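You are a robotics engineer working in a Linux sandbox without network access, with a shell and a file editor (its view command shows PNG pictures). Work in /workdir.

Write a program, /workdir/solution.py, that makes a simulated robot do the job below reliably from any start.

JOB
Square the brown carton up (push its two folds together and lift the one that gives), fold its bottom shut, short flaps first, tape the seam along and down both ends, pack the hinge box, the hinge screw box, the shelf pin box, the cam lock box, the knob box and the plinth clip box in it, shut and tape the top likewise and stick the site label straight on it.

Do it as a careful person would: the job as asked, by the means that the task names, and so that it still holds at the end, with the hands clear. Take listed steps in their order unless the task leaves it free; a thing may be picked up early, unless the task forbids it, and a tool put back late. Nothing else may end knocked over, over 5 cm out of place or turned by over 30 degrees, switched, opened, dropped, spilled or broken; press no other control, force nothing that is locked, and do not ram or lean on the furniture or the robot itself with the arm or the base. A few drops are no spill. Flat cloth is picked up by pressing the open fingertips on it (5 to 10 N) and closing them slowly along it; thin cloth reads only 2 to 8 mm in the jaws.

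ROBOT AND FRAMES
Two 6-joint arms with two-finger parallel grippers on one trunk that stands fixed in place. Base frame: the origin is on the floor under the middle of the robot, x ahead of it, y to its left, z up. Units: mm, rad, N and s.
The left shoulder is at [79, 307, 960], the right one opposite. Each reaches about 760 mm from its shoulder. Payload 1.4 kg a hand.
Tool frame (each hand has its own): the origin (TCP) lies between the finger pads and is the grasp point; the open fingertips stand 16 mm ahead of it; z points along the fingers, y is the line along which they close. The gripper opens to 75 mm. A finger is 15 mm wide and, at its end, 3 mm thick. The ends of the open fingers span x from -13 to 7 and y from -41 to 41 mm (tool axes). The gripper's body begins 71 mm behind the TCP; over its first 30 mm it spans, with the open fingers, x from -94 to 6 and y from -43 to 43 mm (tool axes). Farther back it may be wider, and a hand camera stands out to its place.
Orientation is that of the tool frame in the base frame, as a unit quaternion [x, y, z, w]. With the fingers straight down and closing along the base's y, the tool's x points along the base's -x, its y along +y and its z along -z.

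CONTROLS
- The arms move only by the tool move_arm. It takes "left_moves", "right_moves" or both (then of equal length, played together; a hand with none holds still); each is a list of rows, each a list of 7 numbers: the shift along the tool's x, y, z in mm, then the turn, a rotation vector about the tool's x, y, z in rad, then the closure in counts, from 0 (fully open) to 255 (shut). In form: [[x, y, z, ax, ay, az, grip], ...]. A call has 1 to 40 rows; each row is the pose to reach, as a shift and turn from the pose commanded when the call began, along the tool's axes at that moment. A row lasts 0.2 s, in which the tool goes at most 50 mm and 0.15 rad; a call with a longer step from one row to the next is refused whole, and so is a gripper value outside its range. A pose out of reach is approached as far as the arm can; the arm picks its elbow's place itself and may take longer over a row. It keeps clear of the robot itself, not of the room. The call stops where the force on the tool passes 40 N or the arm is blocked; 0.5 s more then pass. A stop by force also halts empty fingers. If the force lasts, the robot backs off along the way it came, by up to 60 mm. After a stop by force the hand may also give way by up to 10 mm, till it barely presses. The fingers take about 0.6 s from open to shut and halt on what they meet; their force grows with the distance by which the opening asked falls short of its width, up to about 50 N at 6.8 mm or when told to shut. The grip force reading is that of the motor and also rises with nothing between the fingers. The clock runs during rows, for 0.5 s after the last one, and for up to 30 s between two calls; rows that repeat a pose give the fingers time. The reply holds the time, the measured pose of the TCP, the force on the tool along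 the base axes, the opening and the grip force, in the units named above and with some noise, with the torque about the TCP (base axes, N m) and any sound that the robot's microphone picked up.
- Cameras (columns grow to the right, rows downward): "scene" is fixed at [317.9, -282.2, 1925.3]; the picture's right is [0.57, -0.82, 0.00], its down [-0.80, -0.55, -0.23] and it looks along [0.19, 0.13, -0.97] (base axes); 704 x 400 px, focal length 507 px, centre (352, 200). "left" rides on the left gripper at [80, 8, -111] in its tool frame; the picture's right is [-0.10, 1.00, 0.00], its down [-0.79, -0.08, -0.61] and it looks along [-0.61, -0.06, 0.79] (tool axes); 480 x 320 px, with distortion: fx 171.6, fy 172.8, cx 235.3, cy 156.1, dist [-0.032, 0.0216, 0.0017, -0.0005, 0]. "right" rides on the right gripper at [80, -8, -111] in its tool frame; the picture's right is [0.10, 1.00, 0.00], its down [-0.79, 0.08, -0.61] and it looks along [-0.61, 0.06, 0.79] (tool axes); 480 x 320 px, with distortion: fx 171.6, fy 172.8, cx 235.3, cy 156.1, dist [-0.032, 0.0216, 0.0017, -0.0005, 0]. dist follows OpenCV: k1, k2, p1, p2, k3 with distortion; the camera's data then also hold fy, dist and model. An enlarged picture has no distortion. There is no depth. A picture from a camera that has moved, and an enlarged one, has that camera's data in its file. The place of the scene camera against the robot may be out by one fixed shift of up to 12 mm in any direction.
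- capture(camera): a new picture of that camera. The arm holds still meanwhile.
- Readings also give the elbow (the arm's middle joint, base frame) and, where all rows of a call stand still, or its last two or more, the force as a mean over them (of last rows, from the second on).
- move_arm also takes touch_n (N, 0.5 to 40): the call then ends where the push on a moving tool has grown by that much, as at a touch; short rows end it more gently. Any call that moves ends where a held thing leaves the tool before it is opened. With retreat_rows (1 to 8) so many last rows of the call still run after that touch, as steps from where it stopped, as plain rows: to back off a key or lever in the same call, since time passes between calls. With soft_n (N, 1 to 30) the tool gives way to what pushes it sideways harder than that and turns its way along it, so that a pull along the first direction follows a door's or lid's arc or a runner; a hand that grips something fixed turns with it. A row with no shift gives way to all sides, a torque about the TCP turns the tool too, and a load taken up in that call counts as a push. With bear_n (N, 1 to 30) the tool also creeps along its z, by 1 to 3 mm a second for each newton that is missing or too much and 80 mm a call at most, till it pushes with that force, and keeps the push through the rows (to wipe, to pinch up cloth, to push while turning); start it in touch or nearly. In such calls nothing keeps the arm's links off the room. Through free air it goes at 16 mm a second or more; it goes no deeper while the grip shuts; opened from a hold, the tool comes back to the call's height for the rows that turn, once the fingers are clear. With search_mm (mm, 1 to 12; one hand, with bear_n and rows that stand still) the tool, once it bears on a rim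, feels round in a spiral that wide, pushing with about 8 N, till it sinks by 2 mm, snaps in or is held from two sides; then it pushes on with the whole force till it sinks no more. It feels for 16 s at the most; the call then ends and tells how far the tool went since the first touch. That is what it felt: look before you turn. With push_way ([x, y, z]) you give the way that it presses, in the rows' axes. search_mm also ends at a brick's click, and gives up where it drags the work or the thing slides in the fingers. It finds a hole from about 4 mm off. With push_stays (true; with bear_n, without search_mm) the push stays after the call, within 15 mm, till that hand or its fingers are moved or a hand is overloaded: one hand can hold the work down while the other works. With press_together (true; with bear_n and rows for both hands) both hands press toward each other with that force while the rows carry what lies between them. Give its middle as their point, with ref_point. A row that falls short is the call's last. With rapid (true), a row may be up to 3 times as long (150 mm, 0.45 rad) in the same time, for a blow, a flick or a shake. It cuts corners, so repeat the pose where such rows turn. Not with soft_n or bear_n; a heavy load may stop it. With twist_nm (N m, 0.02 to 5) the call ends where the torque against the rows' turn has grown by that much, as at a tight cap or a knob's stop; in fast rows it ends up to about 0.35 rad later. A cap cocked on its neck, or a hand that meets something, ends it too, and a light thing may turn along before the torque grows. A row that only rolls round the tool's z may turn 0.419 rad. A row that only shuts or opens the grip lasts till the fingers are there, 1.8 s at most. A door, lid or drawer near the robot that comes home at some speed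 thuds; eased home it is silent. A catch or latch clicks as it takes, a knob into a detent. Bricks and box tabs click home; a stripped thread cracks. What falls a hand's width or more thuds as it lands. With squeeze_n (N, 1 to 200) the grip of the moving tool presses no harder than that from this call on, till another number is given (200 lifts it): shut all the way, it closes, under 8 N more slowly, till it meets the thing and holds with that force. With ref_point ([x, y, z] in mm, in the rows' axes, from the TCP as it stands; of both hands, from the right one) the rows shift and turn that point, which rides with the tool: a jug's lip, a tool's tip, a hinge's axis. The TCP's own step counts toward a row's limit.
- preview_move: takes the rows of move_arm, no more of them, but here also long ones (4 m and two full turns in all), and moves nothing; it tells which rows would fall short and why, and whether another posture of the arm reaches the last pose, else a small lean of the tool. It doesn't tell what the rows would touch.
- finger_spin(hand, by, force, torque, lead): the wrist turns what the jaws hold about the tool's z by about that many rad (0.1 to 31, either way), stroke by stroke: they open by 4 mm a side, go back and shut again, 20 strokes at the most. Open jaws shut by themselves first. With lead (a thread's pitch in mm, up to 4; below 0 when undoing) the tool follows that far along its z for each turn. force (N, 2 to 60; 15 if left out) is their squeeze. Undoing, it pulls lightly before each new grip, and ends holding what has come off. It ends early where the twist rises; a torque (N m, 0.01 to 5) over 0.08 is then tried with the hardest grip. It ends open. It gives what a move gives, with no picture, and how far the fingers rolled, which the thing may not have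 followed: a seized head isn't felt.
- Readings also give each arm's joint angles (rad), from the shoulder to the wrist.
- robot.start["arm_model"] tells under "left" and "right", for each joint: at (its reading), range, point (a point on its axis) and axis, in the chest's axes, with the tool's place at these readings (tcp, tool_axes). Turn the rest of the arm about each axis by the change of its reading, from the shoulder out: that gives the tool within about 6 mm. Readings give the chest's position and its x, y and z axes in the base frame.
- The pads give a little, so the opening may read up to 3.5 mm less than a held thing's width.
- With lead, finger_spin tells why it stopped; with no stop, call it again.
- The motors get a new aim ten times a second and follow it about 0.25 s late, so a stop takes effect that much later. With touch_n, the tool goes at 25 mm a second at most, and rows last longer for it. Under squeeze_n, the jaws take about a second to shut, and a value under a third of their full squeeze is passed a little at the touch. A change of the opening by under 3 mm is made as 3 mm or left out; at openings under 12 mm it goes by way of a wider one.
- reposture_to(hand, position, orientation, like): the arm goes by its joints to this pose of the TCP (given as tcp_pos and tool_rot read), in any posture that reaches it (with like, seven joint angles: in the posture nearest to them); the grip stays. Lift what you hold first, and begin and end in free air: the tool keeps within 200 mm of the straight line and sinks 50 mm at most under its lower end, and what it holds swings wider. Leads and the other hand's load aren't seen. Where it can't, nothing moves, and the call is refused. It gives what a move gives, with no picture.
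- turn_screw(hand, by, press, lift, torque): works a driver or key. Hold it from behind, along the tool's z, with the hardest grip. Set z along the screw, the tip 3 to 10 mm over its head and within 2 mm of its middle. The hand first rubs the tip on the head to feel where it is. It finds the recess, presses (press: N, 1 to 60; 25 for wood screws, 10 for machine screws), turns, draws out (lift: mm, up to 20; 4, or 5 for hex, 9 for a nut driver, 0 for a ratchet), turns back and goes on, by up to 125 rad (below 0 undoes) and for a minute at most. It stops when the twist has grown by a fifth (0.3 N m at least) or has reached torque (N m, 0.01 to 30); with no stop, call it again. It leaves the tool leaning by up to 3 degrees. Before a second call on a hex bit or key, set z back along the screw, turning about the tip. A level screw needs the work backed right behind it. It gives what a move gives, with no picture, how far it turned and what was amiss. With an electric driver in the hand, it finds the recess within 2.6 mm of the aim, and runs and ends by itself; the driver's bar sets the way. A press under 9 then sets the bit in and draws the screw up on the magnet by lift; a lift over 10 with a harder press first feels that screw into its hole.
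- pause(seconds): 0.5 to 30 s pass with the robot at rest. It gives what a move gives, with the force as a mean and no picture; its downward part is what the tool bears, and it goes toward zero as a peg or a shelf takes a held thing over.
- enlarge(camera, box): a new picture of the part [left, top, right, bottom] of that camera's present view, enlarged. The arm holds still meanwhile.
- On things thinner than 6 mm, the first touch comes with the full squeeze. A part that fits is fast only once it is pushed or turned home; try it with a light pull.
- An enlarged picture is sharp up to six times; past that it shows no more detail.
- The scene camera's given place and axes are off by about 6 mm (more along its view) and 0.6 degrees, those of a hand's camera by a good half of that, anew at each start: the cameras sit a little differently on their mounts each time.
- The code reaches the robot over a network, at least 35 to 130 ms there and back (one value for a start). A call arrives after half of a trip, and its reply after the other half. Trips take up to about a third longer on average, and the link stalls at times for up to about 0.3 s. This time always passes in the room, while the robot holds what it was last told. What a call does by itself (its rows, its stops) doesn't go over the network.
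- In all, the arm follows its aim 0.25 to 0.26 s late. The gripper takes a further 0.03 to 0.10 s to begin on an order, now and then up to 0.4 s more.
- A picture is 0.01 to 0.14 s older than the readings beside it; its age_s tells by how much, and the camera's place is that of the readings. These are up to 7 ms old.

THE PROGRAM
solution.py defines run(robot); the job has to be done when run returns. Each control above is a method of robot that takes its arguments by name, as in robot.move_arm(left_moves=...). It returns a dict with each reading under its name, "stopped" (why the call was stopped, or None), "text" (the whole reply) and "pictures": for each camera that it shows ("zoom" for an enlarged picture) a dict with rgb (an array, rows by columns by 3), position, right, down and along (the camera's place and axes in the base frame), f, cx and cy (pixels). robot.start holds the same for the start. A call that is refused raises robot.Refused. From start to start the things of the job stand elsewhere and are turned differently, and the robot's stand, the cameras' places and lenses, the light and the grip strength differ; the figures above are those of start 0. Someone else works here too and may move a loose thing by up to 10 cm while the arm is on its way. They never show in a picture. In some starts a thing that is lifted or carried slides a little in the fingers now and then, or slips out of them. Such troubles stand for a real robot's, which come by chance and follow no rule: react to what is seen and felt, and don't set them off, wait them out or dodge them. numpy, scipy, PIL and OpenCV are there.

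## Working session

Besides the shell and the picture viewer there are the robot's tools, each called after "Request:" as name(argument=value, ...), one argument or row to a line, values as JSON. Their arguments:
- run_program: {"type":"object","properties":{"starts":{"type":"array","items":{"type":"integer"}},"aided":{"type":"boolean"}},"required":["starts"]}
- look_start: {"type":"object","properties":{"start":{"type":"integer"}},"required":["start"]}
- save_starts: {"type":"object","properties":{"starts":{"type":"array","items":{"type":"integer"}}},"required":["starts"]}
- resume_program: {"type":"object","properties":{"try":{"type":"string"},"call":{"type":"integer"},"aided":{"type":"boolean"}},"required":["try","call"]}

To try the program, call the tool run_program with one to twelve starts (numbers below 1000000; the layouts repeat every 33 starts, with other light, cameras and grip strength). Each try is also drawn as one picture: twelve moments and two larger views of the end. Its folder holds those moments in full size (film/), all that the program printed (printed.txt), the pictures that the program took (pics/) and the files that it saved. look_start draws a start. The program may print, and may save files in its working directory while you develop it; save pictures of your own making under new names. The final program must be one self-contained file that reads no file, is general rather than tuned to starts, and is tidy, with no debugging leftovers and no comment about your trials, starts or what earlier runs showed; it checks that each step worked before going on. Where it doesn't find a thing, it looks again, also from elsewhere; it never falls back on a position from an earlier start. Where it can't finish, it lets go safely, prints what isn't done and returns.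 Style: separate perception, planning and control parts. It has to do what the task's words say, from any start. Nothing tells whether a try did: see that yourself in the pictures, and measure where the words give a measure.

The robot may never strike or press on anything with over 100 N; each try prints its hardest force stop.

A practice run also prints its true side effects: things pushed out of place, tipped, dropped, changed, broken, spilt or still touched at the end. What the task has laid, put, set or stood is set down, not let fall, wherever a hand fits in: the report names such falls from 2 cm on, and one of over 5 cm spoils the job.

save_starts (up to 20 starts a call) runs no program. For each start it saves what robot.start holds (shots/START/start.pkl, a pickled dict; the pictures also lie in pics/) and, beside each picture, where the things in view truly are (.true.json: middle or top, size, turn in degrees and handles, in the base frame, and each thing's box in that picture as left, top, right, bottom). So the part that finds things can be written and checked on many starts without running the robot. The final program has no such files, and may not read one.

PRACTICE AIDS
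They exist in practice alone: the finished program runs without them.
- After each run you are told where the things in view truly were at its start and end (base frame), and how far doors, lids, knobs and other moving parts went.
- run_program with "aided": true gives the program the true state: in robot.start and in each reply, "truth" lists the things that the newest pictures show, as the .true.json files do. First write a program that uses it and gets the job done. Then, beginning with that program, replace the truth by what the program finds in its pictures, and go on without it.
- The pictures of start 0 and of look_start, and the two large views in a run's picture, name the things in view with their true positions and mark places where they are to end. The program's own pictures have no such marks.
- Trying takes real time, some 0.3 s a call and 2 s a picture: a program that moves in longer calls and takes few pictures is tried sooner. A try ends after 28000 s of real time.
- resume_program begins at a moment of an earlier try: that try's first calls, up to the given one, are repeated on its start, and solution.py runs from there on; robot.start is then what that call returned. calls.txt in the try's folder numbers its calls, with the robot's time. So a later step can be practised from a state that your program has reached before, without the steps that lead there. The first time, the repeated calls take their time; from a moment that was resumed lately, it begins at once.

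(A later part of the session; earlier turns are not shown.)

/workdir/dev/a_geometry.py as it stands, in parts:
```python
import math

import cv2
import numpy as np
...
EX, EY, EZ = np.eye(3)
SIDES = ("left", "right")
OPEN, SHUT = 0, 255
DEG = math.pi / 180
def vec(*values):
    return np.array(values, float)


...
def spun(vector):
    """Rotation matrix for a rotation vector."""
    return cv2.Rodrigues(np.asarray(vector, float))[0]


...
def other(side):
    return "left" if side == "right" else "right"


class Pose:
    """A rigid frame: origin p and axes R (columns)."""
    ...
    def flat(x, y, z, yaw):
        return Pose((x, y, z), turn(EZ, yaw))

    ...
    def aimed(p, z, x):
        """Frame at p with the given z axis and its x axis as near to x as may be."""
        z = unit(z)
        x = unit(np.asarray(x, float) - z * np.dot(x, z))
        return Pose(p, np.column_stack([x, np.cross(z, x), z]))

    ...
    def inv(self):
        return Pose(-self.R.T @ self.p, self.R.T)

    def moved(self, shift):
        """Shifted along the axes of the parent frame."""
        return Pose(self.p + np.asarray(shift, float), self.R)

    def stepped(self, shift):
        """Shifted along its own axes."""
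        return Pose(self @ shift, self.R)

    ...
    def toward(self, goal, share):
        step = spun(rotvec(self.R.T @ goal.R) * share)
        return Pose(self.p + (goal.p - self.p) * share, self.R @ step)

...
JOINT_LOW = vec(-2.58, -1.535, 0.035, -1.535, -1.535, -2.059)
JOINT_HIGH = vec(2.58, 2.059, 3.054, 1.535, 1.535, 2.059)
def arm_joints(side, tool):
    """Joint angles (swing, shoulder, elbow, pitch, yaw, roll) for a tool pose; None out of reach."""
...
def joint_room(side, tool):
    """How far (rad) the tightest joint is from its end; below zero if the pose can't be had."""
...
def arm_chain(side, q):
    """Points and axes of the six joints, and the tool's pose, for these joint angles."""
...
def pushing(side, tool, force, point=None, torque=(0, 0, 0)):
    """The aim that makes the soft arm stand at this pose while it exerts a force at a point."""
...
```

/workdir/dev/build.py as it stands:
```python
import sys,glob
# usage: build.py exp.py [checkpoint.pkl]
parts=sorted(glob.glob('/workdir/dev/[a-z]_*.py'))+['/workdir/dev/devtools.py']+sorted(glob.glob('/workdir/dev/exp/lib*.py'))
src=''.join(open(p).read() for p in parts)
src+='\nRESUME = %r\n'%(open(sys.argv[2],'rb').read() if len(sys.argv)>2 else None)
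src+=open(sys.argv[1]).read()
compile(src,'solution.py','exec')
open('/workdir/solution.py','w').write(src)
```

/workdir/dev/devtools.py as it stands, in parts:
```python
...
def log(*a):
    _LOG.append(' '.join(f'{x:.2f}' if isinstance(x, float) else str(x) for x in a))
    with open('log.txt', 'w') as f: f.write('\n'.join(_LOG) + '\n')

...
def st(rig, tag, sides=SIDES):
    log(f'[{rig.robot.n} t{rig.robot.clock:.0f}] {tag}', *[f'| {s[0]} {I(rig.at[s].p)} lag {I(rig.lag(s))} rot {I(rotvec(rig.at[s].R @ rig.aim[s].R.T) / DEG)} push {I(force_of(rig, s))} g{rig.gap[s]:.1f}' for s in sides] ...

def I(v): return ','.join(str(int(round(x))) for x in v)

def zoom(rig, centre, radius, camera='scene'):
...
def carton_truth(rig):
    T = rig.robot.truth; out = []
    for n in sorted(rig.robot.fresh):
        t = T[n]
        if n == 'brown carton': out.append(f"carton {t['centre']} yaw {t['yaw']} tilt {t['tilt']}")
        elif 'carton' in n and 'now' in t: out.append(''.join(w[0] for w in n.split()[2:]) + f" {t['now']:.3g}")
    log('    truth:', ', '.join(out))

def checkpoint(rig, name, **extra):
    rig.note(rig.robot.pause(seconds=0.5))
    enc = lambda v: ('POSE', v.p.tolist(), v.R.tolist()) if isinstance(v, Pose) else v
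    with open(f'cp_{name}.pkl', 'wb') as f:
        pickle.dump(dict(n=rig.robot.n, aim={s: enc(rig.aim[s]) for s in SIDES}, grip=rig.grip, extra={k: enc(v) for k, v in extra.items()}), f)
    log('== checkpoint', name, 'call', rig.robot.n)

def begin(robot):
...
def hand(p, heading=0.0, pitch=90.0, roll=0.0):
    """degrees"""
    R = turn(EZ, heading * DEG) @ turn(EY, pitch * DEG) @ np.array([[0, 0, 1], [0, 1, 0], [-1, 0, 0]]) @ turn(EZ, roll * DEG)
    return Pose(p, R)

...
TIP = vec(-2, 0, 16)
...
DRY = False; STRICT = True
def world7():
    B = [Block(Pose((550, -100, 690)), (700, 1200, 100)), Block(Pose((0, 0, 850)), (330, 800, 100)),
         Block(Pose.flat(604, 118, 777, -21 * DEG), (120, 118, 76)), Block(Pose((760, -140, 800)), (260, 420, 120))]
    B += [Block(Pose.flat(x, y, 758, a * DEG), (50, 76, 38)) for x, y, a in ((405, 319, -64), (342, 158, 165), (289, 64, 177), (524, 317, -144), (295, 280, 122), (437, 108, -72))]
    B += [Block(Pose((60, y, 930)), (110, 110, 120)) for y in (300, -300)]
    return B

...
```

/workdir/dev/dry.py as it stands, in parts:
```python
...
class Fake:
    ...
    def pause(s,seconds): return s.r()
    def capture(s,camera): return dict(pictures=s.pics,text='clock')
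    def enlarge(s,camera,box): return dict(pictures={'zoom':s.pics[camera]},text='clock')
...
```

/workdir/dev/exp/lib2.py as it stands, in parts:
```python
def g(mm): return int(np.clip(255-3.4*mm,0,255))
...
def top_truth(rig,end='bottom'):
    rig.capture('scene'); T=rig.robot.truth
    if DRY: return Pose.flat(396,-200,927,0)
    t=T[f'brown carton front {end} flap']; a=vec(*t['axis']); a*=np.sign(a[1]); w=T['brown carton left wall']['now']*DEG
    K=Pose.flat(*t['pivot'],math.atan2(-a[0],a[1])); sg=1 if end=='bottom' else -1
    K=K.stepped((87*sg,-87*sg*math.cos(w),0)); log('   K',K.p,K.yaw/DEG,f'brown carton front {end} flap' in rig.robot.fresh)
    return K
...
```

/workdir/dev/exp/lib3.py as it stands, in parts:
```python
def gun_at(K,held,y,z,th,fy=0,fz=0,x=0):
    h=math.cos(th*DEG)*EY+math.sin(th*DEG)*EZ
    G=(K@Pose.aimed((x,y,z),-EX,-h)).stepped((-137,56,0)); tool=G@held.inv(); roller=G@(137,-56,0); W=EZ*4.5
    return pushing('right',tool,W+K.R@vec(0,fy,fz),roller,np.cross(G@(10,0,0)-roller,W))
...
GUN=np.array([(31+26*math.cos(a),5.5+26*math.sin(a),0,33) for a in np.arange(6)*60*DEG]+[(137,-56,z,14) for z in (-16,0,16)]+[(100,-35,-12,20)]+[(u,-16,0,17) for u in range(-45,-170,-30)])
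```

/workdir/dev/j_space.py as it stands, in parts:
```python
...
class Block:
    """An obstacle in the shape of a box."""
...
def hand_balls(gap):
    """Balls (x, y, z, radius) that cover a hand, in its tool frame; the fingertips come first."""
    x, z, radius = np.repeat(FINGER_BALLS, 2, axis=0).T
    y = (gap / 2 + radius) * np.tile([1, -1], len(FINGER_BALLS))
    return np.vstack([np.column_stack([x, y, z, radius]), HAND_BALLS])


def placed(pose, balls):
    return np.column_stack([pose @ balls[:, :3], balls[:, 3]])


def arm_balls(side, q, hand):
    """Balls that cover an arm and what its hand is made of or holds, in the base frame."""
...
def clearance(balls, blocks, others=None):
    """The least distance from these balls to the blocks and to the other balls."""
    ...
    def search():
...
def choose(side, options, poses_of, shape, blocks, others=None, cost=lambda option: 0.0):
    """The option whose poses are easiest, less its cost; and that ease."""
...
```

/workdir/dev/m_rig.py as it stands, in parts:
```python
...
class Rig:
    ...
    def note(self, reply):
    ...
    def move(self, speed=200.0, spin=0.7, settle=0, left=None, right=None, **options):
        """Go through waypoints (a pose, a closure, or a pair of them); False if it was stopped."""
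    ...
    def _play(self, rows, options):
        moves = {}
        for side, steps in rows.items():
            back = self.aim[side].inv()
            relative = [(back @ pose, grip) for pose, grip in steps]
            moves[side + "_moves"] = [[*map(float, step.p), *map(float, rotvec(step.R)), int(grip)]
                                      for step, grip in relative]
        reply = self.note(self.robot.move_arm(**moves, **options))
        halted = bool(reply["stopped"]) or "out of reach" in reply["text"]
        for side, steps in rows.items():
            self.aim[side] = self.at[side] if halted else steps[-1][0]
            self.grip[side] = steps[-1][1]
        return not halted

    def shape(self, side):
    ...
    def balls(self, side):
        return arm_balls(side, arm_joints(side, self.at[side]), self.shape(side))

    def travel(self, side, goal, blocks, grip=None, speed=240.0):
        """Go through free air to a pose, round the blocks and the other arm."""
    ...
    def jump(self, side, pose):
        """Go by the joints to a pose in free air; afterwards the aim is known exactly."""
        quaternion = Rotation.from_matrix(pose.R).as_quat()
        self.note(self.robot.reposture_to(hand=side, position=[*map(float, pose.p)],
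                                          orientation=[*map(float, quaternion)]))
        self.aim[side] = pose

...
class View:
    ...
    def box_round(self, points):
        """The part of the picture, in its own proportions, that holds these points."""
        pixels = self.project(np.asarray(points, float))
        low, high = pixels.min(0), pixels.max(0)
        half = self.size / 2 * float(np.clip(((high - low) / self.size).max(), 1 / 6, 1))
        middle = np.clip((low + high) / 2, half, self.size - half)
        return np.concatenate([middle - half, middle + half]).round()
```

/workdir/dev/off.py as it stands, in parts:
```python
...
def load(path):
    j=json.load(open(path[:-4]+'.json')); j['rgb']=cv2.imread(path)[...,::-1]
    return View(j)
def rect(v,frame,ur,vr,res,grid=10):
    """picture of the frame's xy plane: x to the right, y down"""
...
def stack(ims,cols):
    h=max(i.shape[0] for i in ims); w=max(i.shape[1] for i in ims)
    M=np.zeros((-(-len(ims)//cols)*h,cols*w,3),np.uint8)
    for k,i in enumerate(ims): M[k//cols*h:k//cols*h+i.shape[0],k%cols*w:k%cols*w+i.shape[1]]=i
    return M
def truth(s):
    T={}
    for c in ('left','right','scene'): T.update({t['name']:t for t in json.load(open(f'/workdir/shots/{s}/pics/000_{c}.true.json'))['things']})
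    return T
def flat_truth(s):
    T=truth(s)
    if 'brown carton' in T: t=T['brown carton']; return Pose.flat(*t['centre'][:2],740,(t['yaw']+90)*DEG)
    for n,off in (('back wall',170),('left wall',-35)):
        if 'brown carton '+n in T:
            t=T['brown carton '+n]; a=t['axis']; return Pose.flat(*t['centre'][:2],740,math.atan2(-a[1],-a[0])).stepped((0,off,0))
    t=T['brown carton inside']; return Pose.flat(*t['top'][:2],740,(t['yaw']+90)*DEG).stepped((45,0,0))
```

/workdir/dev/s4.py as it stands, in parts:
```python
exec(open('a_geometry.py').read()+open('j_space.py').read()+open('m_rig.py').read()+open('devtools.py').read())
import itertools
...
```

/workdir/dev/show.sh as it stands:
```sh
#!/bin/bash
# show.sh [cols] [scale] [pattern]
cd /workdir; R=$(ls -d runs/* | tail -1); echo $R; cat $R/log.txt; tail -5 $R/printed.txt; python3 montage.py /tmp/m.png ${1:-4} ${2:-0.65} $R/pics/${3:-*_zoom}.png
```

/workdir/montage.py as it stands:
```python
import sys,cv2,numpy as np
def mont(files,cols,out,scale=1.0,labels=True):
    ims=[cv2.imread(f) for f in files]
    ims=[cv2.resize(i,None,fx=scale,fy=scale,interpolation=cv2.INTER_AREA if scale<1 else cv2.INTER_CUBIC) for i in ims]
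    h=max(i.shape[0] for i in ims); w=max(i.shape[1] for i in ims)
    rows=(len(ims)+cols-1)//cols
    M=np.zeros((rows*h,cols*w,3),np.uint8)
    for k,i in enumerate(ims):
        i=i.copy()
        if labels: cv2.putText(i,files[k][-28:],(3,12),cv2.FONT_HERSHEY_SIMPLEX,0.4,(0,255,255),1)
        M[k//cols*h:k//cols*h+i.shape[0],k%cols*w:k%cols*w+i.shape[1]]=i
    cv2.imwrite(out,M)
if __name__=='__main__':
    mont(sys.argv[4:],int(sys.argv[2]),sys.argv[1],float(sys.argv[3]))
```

```bash
cd /workdir/dev; cat > t.py <<'E'
exec(open('off.py').read())
ims=[]
for s in range(20):
    T=truth(s); C=flat_truth(s)
    bx=[C.inv()@t['centre'] for n,t in T.items() if n.endswith(' box')]
    lab=T.get('site label')
    print(s,I(C.p[:2]),round(C.yaw/DEG),'boxes(C)',' '.join(I(b[:2]) for b in sorted(bx,key=lambda b:b[1])),'label',lab and (I(lab['centre'][:2]),I((C.inv()@lab['centre'])[:2]),lab['yaw']+90))
    v=load(f'/workdir/shots/{s}/pics/000_scene.png')
    F=Pose.aimed((0,0,740),-EZ,-EY)
    im=rect(v,F,(-450,850),(-850,-100),4.1,0)
    for x in (200,400,600): cv2.line(im,(0,int((850-x)/4.1)),(12,int((850-x)/4.1)),(0,0,255))
    for y in (300,0,-300): cv2.circle(im,(int((450-y)/4.1),180),3,(0,0,255),-1)
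    cv2.circle(im,(int((450+220)/4.1),int(450/4.1)),3,(0,255,0),-1)
    cv2.putText(im,str(s),(3,14),0,.5,(0,255,255),2); ims.append(im)
cv2.imwrite('/tmp/m.png',stack(ims,4))
E
python3 t.py
```

```text
0 545,-270 0 boxes(C) -84,174 -3,182 -159,242 -14,337 83,348 -138,382 label ('665,-25', '120,245', 0.0)
1 385,-95 -3 boxes(C) 9,187 -132,200 38,286 -68,362 46,419 -111,475 label ('574,140', '176,245', 20.0)
2 481,-240 14 boxes(C) 111,171 11,192 136,269 13,299 287,345 159,457 label ('668,19', '244,206', -8.0)
3 518,-265 4 boxes(C) -78,178 20,189 -99,299 50,319 68,429 -42,469 label ('726,-72', '221,178', 28.0)
4 477,-218 0 boxes(C) -10,238 -129,258 -23,339 -123,424 -13,444 98,450 label ('616,72', '139,290', -13.0)
5 491,-179 3 boxes(C) -29,226 -165,254 -52,312 -27,398 83,433 -118,462 label ('556,46', '77,221', -14.0)
6 459,-214 -10 boxes(C) -18,222 -194,291 -117,292 -56,359 115,408 -203,466 label ('610,3', '111,240', 35.0)
7 411,-120 0 boxes(C) -122,184 26,228 -69,278 -116,400 113,437 -6,439 label ('580,127', '169,247', -21.0)
8 458,-141 21 boxes(C) 113,172 -39,210 183,249 28,303 183,362 71,422 label ('648,104', '265,161', 8.0)
9 442,-228 1 boxes(C) -12,173 -153,219 -52,263 -165,347 58,369 -90,448 label ('541,4', '103,230', -2.0)
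10 495,-270 0 boxes(C) -3,182 -151,189 -113,261 -3,261 -88,351 22,366 label ('615,-25', '120,245', 0.0)
11 468,-124 13 boxes(C) -10,189 -116,258 72,318 -20,357 151,433 -23,458 label ('562,189', '162,284', 1.0)
12 507,-183 26 boxes(C) 104,159 10,244 193,244 91,328 321,333 159,417 label ('727,-18', '270,52', 32.0)
13 395,-220 0 boxes(C) -113,182 -3,182 -140,256 -9,292 -104,393 43,421 label ('515,25', '120,245', 0.0)
14 543,-229 -10 boxes(C) -166,160 -33,206 -162,250 -48,312 128,360 -158,407 label ('691,-26', '111,226', -15.0)
15 445,-120 0 boxes(C) -128,160 10,164 -3,261 -100,283 -136,384 -5,431 label ('565,125', '120,245', 0.0)
16 506,-263 19 boxes(C) 18,194 251,235 -80,272 -22,360 145,377 54,455 label ('672,-73', '219,126', -5.0)
17 468,-259 -8 boxes(C) -95,152 -208,236 -110,237 -121,315 -213,403 -119,411 label ('515,-25', '14,238', 0.0)
18 341,-184 -7 boxes(C) 64,192 -85,203 40,328 -62,357 81,440 -90,459 label ('550,93', '174,300', 5.0)
19 471,-203 20 boxes(C) 112,167 -73,199 175,247 35,295 182,398 60,453 label ('662,26', '258,150', 23.0)
```

View /tmp/m.png

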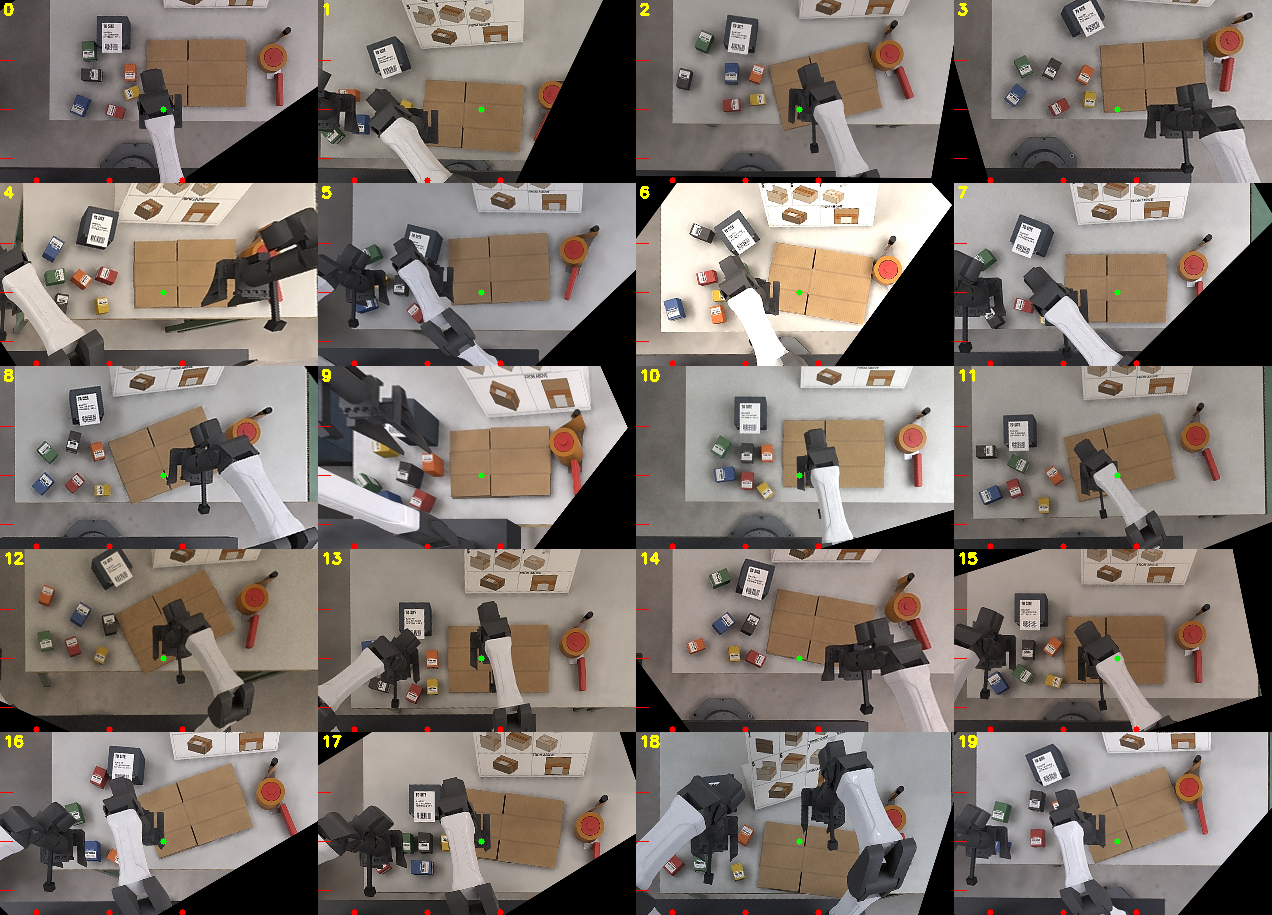

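```bash
cd /workdir/dev; python3 - <<'E'
s=open('m_rig.py').read()
s=s.replace('''        halted = bool(reply["stopped"]) or "out of reach" in reply["text"]
        for side, steps in rows.items():
            self.aim[side] = self.at[side] if halted else steps[-1][0]
            self.grip[side] = steps[-1][1]
        return not halted
''','''        news = " ".join(line for line in reply["text"].split("\\n") if re.search("^stopped in|out of reach", line))
        halted = bool(reply["stopped"] or news)
        last_row = re.search(r"row (\\d+)", news)
        for side, steps in rows.items():
            self.aim[side], self.grip[side] = steps[min(int(last_row[1]), len(steps)) - 1 if last_row else -1]
        if halted:
            for side in re.findall("(left|right) hand", news) or rows:
                self.aim[side] = self.at[side]
        return not halted
''')
open('m_rig.py','w').write(s)
s=open('a_geometry.py').read().replace('import math\n','import math\nimport re\n',1); open('a_geometry.py','w').write(s)
E
cat > exp/lib4.py <<'E'
def slide(rig,B,K,K1,look,f=8):
    """open fingertips on the closed top"""
    BB=B+[Block(K.stepped((0,0,-90)),(182,252,186))]
    def poses(o): return [k@hand((0,0,0),0,o[0],o[1]).stepped(-TIP).moved((0,0,z)) for k in (K,K1) for z in (2,40)]
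    o,e=choose('right',list(itertools.product((90,80,70),(0,))),poses,hand_balls(75),B,None,lambda o:(90-o[0])*.02); log('plan slide',o,e)
    P=poses(o); F=lambda p: pushing('right',p,-EZ*f,p@TIP)
    rig.travel('right',P[1],BB,OPEN)
    rig.move(right=[P[0],F(P[0])]+[F(P[0].toward(P[2],t)) for t in (.3,.6,1)],speed=80,spin=.4,settle=1); look('slid')
    rig.move(right=[P[2],P[3]],speed=100)
def lay_down(rig,B,K,foot,look,f=6,u=22,v=30):
    """K: closed face centre; foot: frame of the far foot edge when it is set down"""
    def hold(side,F,x,z,o,off=0,f=0,up=0):
        sg=1 if side=='left' else -1; da,p,r=o
        R=F.R@hand((0,0,0),-sg*(90-da),p,r).R
        c=vec(7*np.sign(-sg*(F.R.T@R)[1,0]),-37.5*np.sign(R[2,1]),16); at=F@(x,(124+off)*sg,z)
        return pushing(side,Pose(at-R@c,R),F.R@vec(0,-sg*f,up),at)
    F0=K.stepped((87,0,-187))
    def piv(t): t*=DEG; a,b=-(174-u),187-v; return a*math.cos(t)+b*math.sin(t),-a*math.sin(t)+b*math.cos(t)
    path=[(F0,*piv(0)),(F0,*piv(15)),(F0,piv(25)[0],225),(foot,piv(52)[0],235),(foot,*piv(56)),(foot,*piv(70)),(foot,*piv(80)),(foot,*piv(90))]
    O={}
    for side in SIDES:
        O[side],e=choose(side,list(itertools.product((0,10,20,30),(30,40,50),(90,-90))),lambda o:[hold(side,*p,o) for p in path],hand_balls(75),B,None,lambda o:o[0]*.01); log('plan',side,O[side],e)
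    def both(L,**k): return rig.move(**{s:[hold(s,*p,O[s],*a) for p,*a in L] for s in SIDES},**k)
    BB=B+[Block(K.stepped((0,0,-92)),(182,252,190))]
    for s in ('right','left'): rig.travel(s,hold(s,*path[0],O[s],35),BB,OPEN)
    both([(path[0],12),(path[0],-2),(path[0],0,f)],speed=40,settle=2); look('sq')
    both([(p,0,f,.6) for p in path[1:3]],speed=100,settle=2); look('up')
    both([(p,0,f,.6) for p in path[3:4]],speed=100,settle=2); look('hang')
    both([(p,0,f,0) for p in path[4:6]],speed=80,settle=2); look('70')
    both([(p,0,f,0) for p in path[6:]]+[(path[-1],0,f,-1)],speed=80,settle=2); look('90')
    both([(path[-1],0,0),(path[-1],40)],speed=80); look('free')
E
cat > exp/h1.py <<'E'
def run(robot):
    rig,X=begin(robot); held=X['held']; rig.robot.n=161
    if DRY: rig.at['right']=gun_at(X['K'],held,-260,110,90); rig.at['left']=X['K']@hand((0,230,20),-90,0)
    at=dict(rig.at)
    for s in SIDES: rig.jump(s,at[s])
    rig.load['right']=placed(held,GUN)
    K=Pose.flat(403,-171,927,12*DEG)
    B=world7(); BB=B+[Block(K.stepped((0,0,-90)),(190,250,190))]
    def look(tag): st(rig,tag); zoom(rig,(410,-200,860),230); carton_truth(rig)
    rig.travel('left',hand((380,150,1000),-30,45),BB)
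    G2=Pose.flat(410,-580,769,60*DEG); H=G2@held.inv()
    rig.travel('right',H.moved((0,0,70)),BB); rig.move(right=H.moved((0,0,2)),speed=60,settle=2)
    rig.move(right=[g(55)]*3+[H.moved((0,0,100))]); rig.load['right']=np.zeros((0,4))
    B+=[Block(G2.stepped((-10,0,0)),(330,125,58))]
    K1=Pose.flat(430,-230,927,-6*DEG)
    slide(rig,B,K,K1,look)
    rig.move(right=hand((330,-480,1050),0,70)); K=K1 if DRY else top_truth(rig)
    checkpoint(rig,'taped',K=K)
    foot=K.stepped((-70,0,-187))
    lay_down(rig,B,K,foot,look)
    checkpoint(rig,'lying',foot=foot)
E
python3 build.py exp/h1.py ../runs/048_start7/cp_moved.pkl && python3 dry.py
```

```text
plan slide (80, 0) 1.0
plan left (20, 30, 90) 0.3682039524631808
plan right (20, 50, 90) 0.5914508551546205
dry ok 39 s
```

Request:
resume_program(
  try="048_start7",
  call=161,
  aided=true,
)

```text
start 7: the program crashed; ended at 276 s after 26 calls; force stops 0; side effects: site carton right is still touched; site carton left is still touched; picture: runs/049_start7/film.png
truly, at the start (base frame, mm): brown carton middle [411.0, -120.0, 742.0], turned -90.0 degrees; hinge box middle [405.0, 319.0, 758.0], turned -64.0 degrees; brown carton inside top [366.0, -120.0, 828.0], turned -90.0 degrees; hinge screw box middle [342.0, 158.0, 756.0], turned 165.0 degrees; shelf pin box middle [289.0, 64.0, 754.0], turned 177.0 degrees; cam lock box middle [524.0, 317.0, 757.0], turned -144.0 degrees; knob box middle [295.0, 280.0, 759.0], turned 122.0 degrees; plinth clip box middle [437.0, 108.0, 757.0], turned -72.0 degrees; site label middle [580.0, 127.0, 815.0], turned -111.0 degrees; brown carton left bottom flap middle [321.0, -84.0, 749.0], turned to 0.0 degrees (shut 90.0, open 0.0); brown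 carton front bottom flap middle [317.0, -119.0, 742.0], turned to 0.0 degrees (shut 90.0, open 0.0); brown carton left wall middle [411.0, -85.0, 749.0], turned to 2.0 degrees (shut 90.0, open 0.0); brown carton back bottom flap middle [316.0, -289.0, 752.0], turned to 0.0 degrees (shut 90.0, open 0.0); brown carton left top flap middle [501.0, -86.0, 749.0], turned to 0.0 degrees (shut 90.0, open 0.0); brown carton front top flap middle [505.0, -121.0, 742.0], turned to 0.0 degrees (shut 90.0, open 0.0); brown carton back wall middle [410.0, -290.0, 752.0], turned to 178.0 degrees (shut 90.0, open 0.0)
truly, at the end (base frame, mm): brown carton middle [475.0, -210.0, 918.0], turned -75.0 degrees; hinge box middle [405.0, 319.0, 758.0], turned -64.0 degrees; shelf pin box middle [289.0, 64.0, 754.0], turned 177.0 degrees; cam lock box middle [524.0, 317.0, 757.0], turned -144.0 degrees; site label middle [580.0, 127.0, 815.0], turned -111.0 degrees; brown carton right wall middle [507.0, -333.0, 834.0], turned to 87.7 degrees (shut 90.0, open 0.0); brown carton left wall middle [445.0, -97.0, 828.0], turned to 87.8 degrees (shut 90.0, open 0.0); brown carton left bottom flap middle [501.0, -127.0, 831.0], turned to 90.4 degrees (shut 90.0, open 0.0); brown carton front bottom flap middle [524.0, -198.0, 875.0], turned to 90.3 degrees (shut 90.0, open 0.0); brown carton right top flap middle [420.0, -356.0, 834.0], turned to 0.1 degrees (shut 90.0, open 0.0); brown carton left top flap middle [358.0, -120.0, 828.0], turned to 0.2 degrees (shut 90.0, open 0.0); brown carton front top flap middle [384.0, -234.0, 917.0], turned to 1.0 degrees (shut 90.0, open 0.0); brown carton back bottom flap middle [526.0, -206.0, 788.0], turned to 90.3 degrees (shut 90.0, open 0.0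); brown carton back wall middle [478.0, -220.0, 744.0], turned to 92.3 degrees (shut 90.0, open 0.0); brown carton back top flap middle [387.0, -244.0, 745.0], turned to 0.9 degrees (shut 90.0, open 0.0); leaflet middle [773.0, -260.0, 873.0], turned -87.0 degrees
truly, parts that move: brown carton left bottom flap turns from 90 (shut) to 0 (open) degrees: 0 at the start, 0 to 90.9 on the way, 90.4 at the end; brown carton front bottom flap turns from 90 (shut) to 0 (open) degrees: 0 at the start, 0 to 90.3 on the way, 90.3 at the end; brown carton left wall turns from 90 (shut) to 0 (open) degrees: 2 at the start, 2 to 87.8 on the way, 87.8 at the end; brown carton back bottom flap turns from 90 (shut) to 0 (open) degrees: 0 at the start, 0 to 90.4 on the way, 90.3 at the end; brown carton left top flap turns from 90 (shut) to 0 (open) degrees: 0 at the start, 0 to 0.2 on the way, 0.2 at the end; brown carton front top flap turns from 90 (shut) to 0 (open) degrees: 0 at the start, 0 to 3.2 on the way, 1 at the end; brown carton back wall turns from 90 (shut) to 0 (open) degrees: 178 at the start, 92.3 to 178 on the way, 92.3 at the end; brown carton right bottom flap turns from 90 (shut) to 0 (open) degrees: 93.6 at the start, 92 to 93.6 on the way, 92 at the end
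Traceback (most recent call last):
  File "solution.py", line 733, in run
    lay_down(rig,B,K,foot,look)
    ~~~~~~~~^^^^^^^^^^^^^^^^^^^
  File "solution.py", line 711, in lay_down
    both([(path[-1],0,0),(path[-1],40)],speed=80); look('free')
    ~~~~^^^^^^^^^^^^^^^^^^^^^^^^^^^^^^^^^^^^^^^^^
  File "solution.py", line 703, in both
    def both(L,**k): return rig.move(**{s:[hold(s,*p,O[s],*a) for p,*a in L] for s in SIDES},**k)
                            ~~~~~~~~^^^^^^^^^^^^^^^^^^^^^^^^^^^^^^^^^^^^^^^^^^^^^^^^^^^^^^^^^^^^^
  File "solution.py", line 349, in move
    raise Trouble(f"the {side} hand cannot reach that far")
<run_path>.Trouble: the right hand cannot reach that far
```

```bash
cd /workdir/dev; ./show.sh 3 0.55
```

```text
runs/049_start7
plan slide (80, 0) 1.00
[169 t254] slid | l 379,152,998 lag -1,2,-2 rot 0,0,0 push 0,0,1 g74.9 | r 420,-217,946 lag 3,14,20 rot 3,-2,0 push 1,-2,-9 g74.5
    truth: carton [329.0, -228.0, 876.0] yaw -79.0 tilt 90, bbf 90.3, bw 92.3, fbf 90.3, ftf 1, lbf 90.8, lw 87.7, rbf 93.6, rw 87.7
   K [ 417.1 -218.9  927. ] 10.97 True
== checkpoint taped call 175
plan left (20, 30, 90) 0.93
plan right (30, 50, 90) 0.24
[178 t267] sq | l 337,-114,941 lag 4,20,-27 rot 6,2,3 push 2,-5,0 g74.9 | r 388,-334,933 lag 10,-21,-12 rot -6,-4,1 push -1,5,1 g74.9
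    truth: carton [331.0, -236.0, 877.0] yaw -78.0 tilt 90, bbf 90.3, bw 92.3, fbf 90.3, lbf 90.7, lw 87.8, rbf 93.6, rw 87.7
[180 t270] up | l 416,-99,1009 lag 5,21,-28 rot 5,3,3 push 1,-5,1 g74.9 | r 466,-319,1003 lag 8,-24,-13 rot -6,-4,0 push -2,6,1 g74.9
    truth: carton [399.0, -224.0, 970.0] yaw -78.0 tilt 137, bbf 90.3, fbf 90.3, lbf 90.6, lw 87.8, rbf 92.9, rtf 0.1, rw 87.7
[182 t271] hang | l 363,-109,1018 lag 6,20,-29 rot 6,2,3 push 0,-4,2 g74.9 | r 414,-331,1012 lag 10,-23,-15 rot -6,-4,0 push -1,6,1 g74.9
    truth: carton [347.0, -234.0, 985.0] yaw -78.0 tilt 147, bbf 90.3, fbf 90.3, lbf 90.5, lw 87.8, rbf 92.8, rtf 0.1, rw 87.7
[184 t274] 70 | l 420,-99,976 lag 1,19,-28 rot 5,3,4 push 2,-6,0 g74.9 | r 475,-317,977 lag 7,-24,-8 rot -5,-4,-1 push -1,6,0 g74.9
    truth: carton [408.0, -222.0, 954.0] yaw -76.0 tilt 161, fbf 90.3, lbf 90.5, ltf 0.2, lw 87.8, rbf 92.4, rtf 0.1, rw 87.7
[186 t276] 90 | l 480,-88,931 lag 3,18,-18 rot 4,2,3 push 3,-6,-1 g74.9 | r 538,-304,928 lag 9,-24,-7 rot -5,-4,0 push -1,5,0 g74.9
    truth: carton [475.0, -210.0, 918.0] yaw -75.0 tilt 179, fbf 90.3, ftf 1, lbf 90.4, ltf 0.2, lw 87.8, rbf 92, rtf 0.1, rw 87.7
    def both(L,**k): return rig.move(**{s:[hold(s,*p,O[s],*a) for p,*a in L] for s in SIDES},**k)
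                            ~~~~~~~~^^^^^^^^^^^^^^^^^^^^^^^^^^^^^^^^^^^^^^^^^^^^^^^^^^^^^^^^^^^^^
  File "solution.py", line 349, in move
    raise Trouble(f"the {side} hand cannot reach that far")
<run_path>.Trouble: the right hand cannot reach that far
```

View /tmp/m.png

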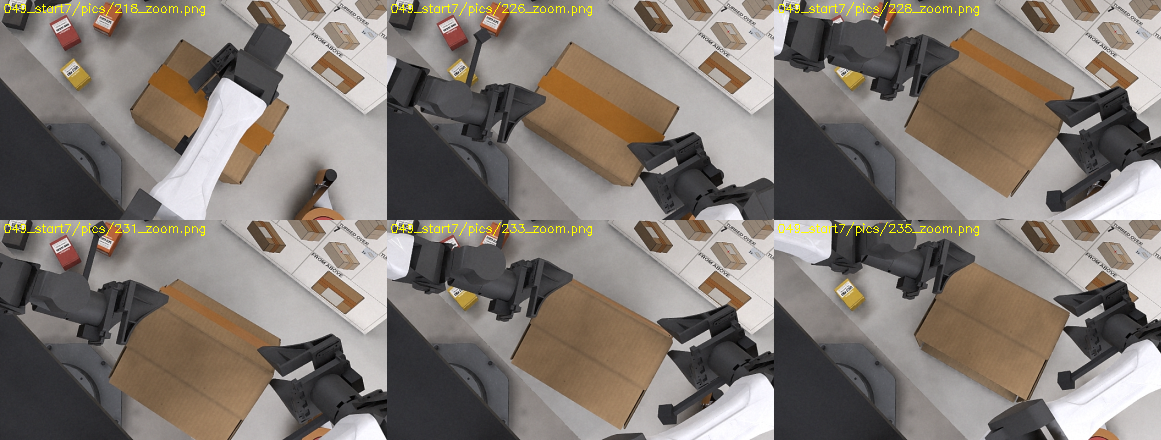

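```bash
cd /workdir/dev
cat > s8.py <<'E'
exec(open('off.py').read())
import itertools
B=[Block(Pose((550,-100,690)),(700,1400,100)),Block(Pose((0,0,850)),(330,800,100))]+[Block(Pose((60,y,930)),(110,110,120)) for y in (300,-300)]
H=hand_balls(75)
def options(side):
    sg=1 if side=='left' else -1; out=[]
    for da,p,r in itertools.product(range(-20,71,10),range(20,61,10),(45,60,75,90,105,120,-45,-60,-75,-90,-105,-120)):
        R=hand((0,0,0),-sg*(90-da),p,r).R; n=R.T@(-sg*EY); f=-np.sign(R[2,1]); c=vec(7*np.sign(n[0]),37.5*f,16)
        if -f*n[1]<.1 or n[2]<.35 or not -28*DEG<math.atan2(n[0],n[2])<55*DEG: continue
        b=placed(Pose(-R@c,R),H); own=np.r_[np.sign(H[:20,1])==f,np.zeros(len(H)-20,bool)]&(H[:,2]>-10)
        cl=np.maximum(sg*b[:,1],b[:,2]-37)-b[:,3]
        if cl[~own].min()>7: out.append((da,p,r))
    return out
OPT={s:options(s) for s in SIDES}; print({s:len(o) for s,o in OPT.items()})
def hold(side,K,x,z,o):
    sg=1 if side=='left' else -1; da,p,r=o
    R=K.R@hand((0,0,0),-sg*(90-da),p,r).R
    f=-np.sign(R[2,1]); c=vec(0,37.5*f,16)
    return Pose(K@(x,124*sg,z)-R@c,R)
for c in ((400,-200),(400,-270),(460,-230),(460,-280)):
    for yaw in (28,20,10):
        K=Pose.flat(*c,740,yaw*DEG); K1=Pose.flat(*c,740,-8*DEG); out=[]
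        for side in SIDES:
            o,e=choose(side,OPT[side],lambda o:[hold(side,k,x,z,o) for k,x,z in ((K,-65,155),(K,0,235),(K1,-50,235),(K1,75,150))],H,B,None,lambda o:abs(o[0])*.005)
            out.append(f'{side} {o} {e:.1f}')
        print(c,yaw,*out)
E
python3 s8.py
```

```text
{'left': 210, 'right': 210}
(400, -200) 28 left (20, 20, 75) 0.7 right (50, 40, 60) 1.0
(400, -200) 20 left (20, 20, 75) 0.7 right (50, 30, 75) 1.0
(400, -200) 10 left (20, 20, 75) 0.7 right (40, 20, 45) 1.0
(400, -270) 28 left (20, 20, 75) 0.4 right (50, 40, 60) -0.1
(400, -270) 20 left (20, 20, 90) 0.4 right (50, 40, 60) 0.8
(400, -270) 10 left (20, 20, 90) 0.4 right (50, 30, 75) 1.0
(460, -230) 28 left (10, 20, -75) 0.4 right (50, 40, 60) 0.1
(460, -230) 20 left (10, 20, -75) 0.4 right (50, 40, 60) 0.9
(460, -230) 10 left (20, 30, -120) 0.4 right (40, 20, 45) 1.0
(460, -280) 28 left (20, 20, -105) 0.4 right (30, 50, 75) -1.3
(460, -280) 20 left (20, 20, -105) 0.4 right (50, 40, 60) 0.3
(460, -280) 10 left (20, 20, -105) 0.4 right (50, 40, 60) 1.0
```

```bash
cd /workdir/dev; cat s3.py; cat ../shots/7/pics/000_left.json; echo; cat ../shots/7/pics/000_scene.json; echo; head -c 600 ../shots/7/pics/000_left.true.json; python3 -c "
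import json;j=json.load(open('../shots/7/pics/000_left.true.json'));print([k for k in j])"; python3 ../montage.py /tmp/m.png 3 0.85 ../shots/{0,6,7}/pics/000_{left,right}.png
```

```text
exec(open('off.py').read())
import itertools
def proj(j,pose,P):
    L=pose.inv()@P
    K=np.array([[j['f'],0,j['cx']],[0,j.get('fy',j['f']),j['cy']],[0,0,1]])
    return cv2.projectPoints(L.reshape(-1,1,3),np.zeros(3),np.zeros(3),K,np.array(j.get('dist',[0]*5),float))[0].reshape(-1,2)
for s in range(20):
    st_=pickle.load(open(f'../shots/{s}/start.pkl','rb'))
    for cam in ('left',):
        j=json.load(open(f'../shots/{s}/pics/000_{cam}.json')); v=load(f'../shots/{s}/pics/000_{cam}.png')
        T=[t for t in json.load(open(f'../shots/{s}/pics/000_{cam}.true.json'))['things'] if 'box' in t and (t['name'].endswith(' box') or 'label' in t['name']) and min(t['box'][:2])>2 and t['box'][2]<477 and t['box'][3]<317]
        if len(T)<3: continue
        tool=Pose(st_[cam+'_tcp_pos'],Rotation.from_quat(st_[cam+'_tool_rot']).as_matrix())
        def res(x):
            P=tool@Pose(x[3:],Rotation.from_rotvec(x[:3]*DEG).as_matrix())@tool.inv()@v.pose
            r=[]
            for t in T:
                c=Pose.flat(*t['centre'],t['yaw']*DEG)@(np.array(list(itertools.product((-.5,.5),repeat=3)))*t['size'])
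                px=proj(j,P,c); r+=list(np.r_[px.min(0),px.max(0)]-t['box'])
            return np.r_[r,x[3:]/8]
        o=optimize.least_squares(res,np.zeros(6),loss='soft_l1'); o=optimize.least_squares(res,o.x,loss='cauchy')
        print(s,cam,len(T),o.x,'med',np.median(abs(o.fun)).round(2))
{"position": [211.7, 171.3, 1135.0], "right": [0.0952, 0.9954, -0.0045], "down": [0.7881, -0.0726, 0.6112], "along": [0.6082, -0.0618, -0.7914], "f": 171.6, "cx": 235.3, "cy": 156.1, "fy": 172.8, "dist": [-0.032, 0.0216, 0.0017, -0.0005, 0], "model": "radial", "age_s": 0.039}
{"position": [235.2, -231.1, 1811.0], "right": [0.7041, -0.7101, 0.0], "down": [-0.6742, -0.6685, -0.314], "along": [0.223, 0.2211, -0.9494], "f": 442.4, "cx": 352.0, "cy": 200.0, "age_s": 0.048}
{"time_s": 0.0, "things": [{"name": "brown carton", "centre": [411.0, -120.0, 742.0], "size": [240.0, 101.0, 4.0], "yaw": -90.0, "tilt": 0, "foot_top_z": [740.0, 743.0], "box": [92, 104, 178, 142]}, {"name": "hinge box", "centre": [405.0, 319.0, 758.0], "size": [52.0, 78.0, 36.0], "yaw": -64.0, "tilt": 0, "foot_top_z": [740.0, 776.0], "box": [284, 94, 318, 136]}, {"name": "brown carton inside", "top": [366.0, -120.0, 828.0], "size": [228.0, 158.0], "yaw": -90.0}, {"name": "hinge screw box", "centre": [342.0, 158.0, 756.0], "size": [46.0, 70.0, 32.0], "yaw": 165.0, "tilt": 0, "foot_top_z": [740['time_s', 'things']
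```

View /tmp/m.png

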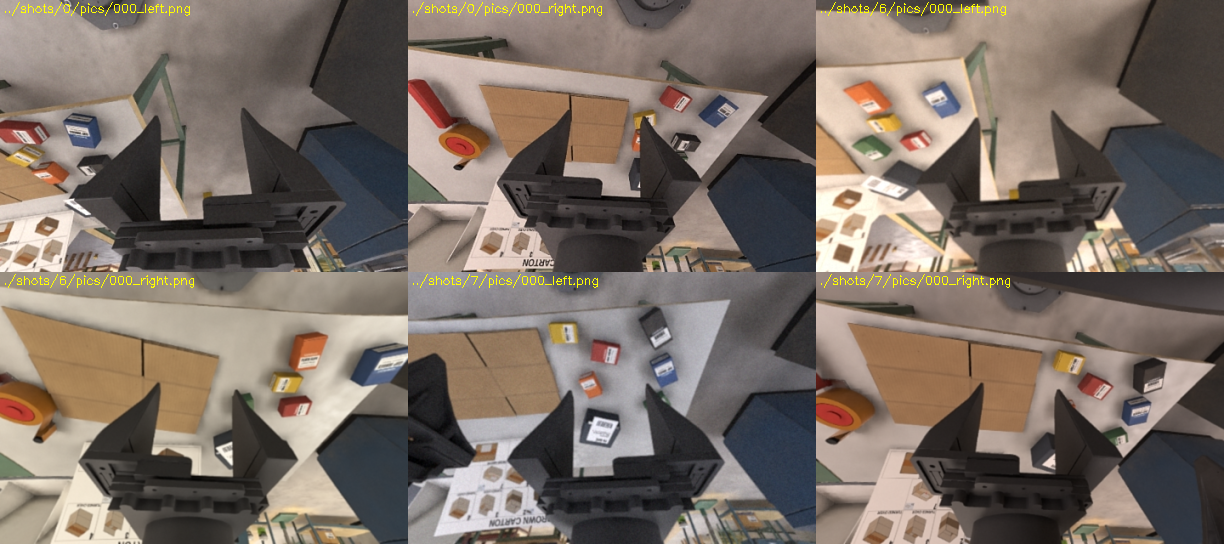

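```bash
cd /workdir/dev; cat > exp/k1.py <<'E'
def run(robot):
    rig,X=begin(robot); T=rig.robot.truth
    B=[Block(Pose((550,-100,730)),(900,1500,190)),Block(Pose((0,0,850)),(330,800,100)),Block(Pose((800,-170,860)),(300,600,320)),Block(Pose((-35,0,1200)),(70,70,800))]+[Block(Pose((60,y,930)),(110,110,120)) for y in (300,-300)]
    park={'left':hand((200,560,1050),60,80),'right':hand((200,-560,1050),-60,80)}
    for s in ('right','left'): rig.travel(s,park[s],B)
    rig.devscene=rig.capture('scene'); T=rig.robot.truth
    c=vec(400,200,760) if DRY else np.mean([t['centre'] for n,t in T.items() if n.endswith(' box')],0)
    zoom(rig,c,230); zoom(rig,c+(0,-380,0),230)
    rng=np.random.default_rng(1); data=[]
    for s in SIDES:
        poses=[]
        while len(poses)<18:
            q=rng.uniform(JOINT_LOW+.15,JOINT_HIGH-.15); P=arm_chain(s,q)[2]
            if joint_room(s,P)<.15 or not(250<P.p[0]<620 and -450<P.p[1]<400 and 860<P.p[2]<1080): continue
            d=P.inv()@c-vec(80,0,-111); dist=np.linalg.norm(d); d/=dist
            if not(-28*DEG<math.atan2(d[0],d[2])<-2*DEG and abs(d[1])<.55 and dist>260): continue
            if clearance(arm_balls(s,q,hand_balls(75)),B,rig.balls(other(s)))<35: continue
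            poses.append(P)
        for k in range(20):
            if k<18:
                P=min(poses,key=lambda P:np.abs(arm_joints(s,P)-arm_joints(s,rig.aim[s])).max()); poses.remove(P); rig.travel(s,P,B)
            else: rig.move(**{s:[arm_chain(s,arm_joints(s,P)+.05*(-1)**k)[2]]*2+[P]})
            r=rig.note(rig.robot.pause(seconds=.5))
            v=rig.capture(s); pts=[t['centre'] for n,t in T.items() if n.endswith(' box')] or [c]
            rig.enlarge(s,v.box_round([np.array(p)+e for p in pts for e in (vec(50,50,0),vec(-50,50,0),vec(50,-50,0),vec(-50,-50,0))]))
            zoom(rig,rig.at[s].p,70)
            data.append(dict(side=s,p=rig.at[s].p,R=rig.at[s].R,q=r.get(s+'_joint angles')))
        rig.travel(s,park[s],B)
    pickle.dump(data,open('cal.pkl','wb'))
E
python3 build.py exp/k1.py && time python3 dry.py
```

```text
Still running in the background as job /tmp/bash_jobs.1000/1c34fa1d13cd (pid 5647).
```

```bash
kill -- -$(cat /tmp/bash_jobs.1000/1c34fa1d13cd/pid); cd /workdir/dev; python3 - <<'E'
s=open('exp/k1.py').read()
s=s.replace('''            q=rng.uniform(JOINT_LOW+.15,JOINT_HIGH-.15); P=arm_chain(s,q)[2]
''','''            tries+=1; assert tries<20000
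            p=rng.uniform((200,-450,950),(600,420,1200)); P=Pose.aimed(p,c-p,rng.normal(size=3))@Pose((0,0,0),spun((rng.uniform(-.5,.5),.25,0)))@Pose((-80,0,111)); q=arm_joints(s,P)
''').replace("poses=[]\n","poses=[]; tries=0\n").replace("rig.balls(other(s)))<35","rig.balls(other(s)))<20")
open('exp/k1.py','w').write(s)
E
python3 build.py exp/k1.py && time timeout 200 python3 dry.py
```

```text
dry ok 90 s
real	0m2.558s
user	0m2.277s
sys	0m0.178s
```

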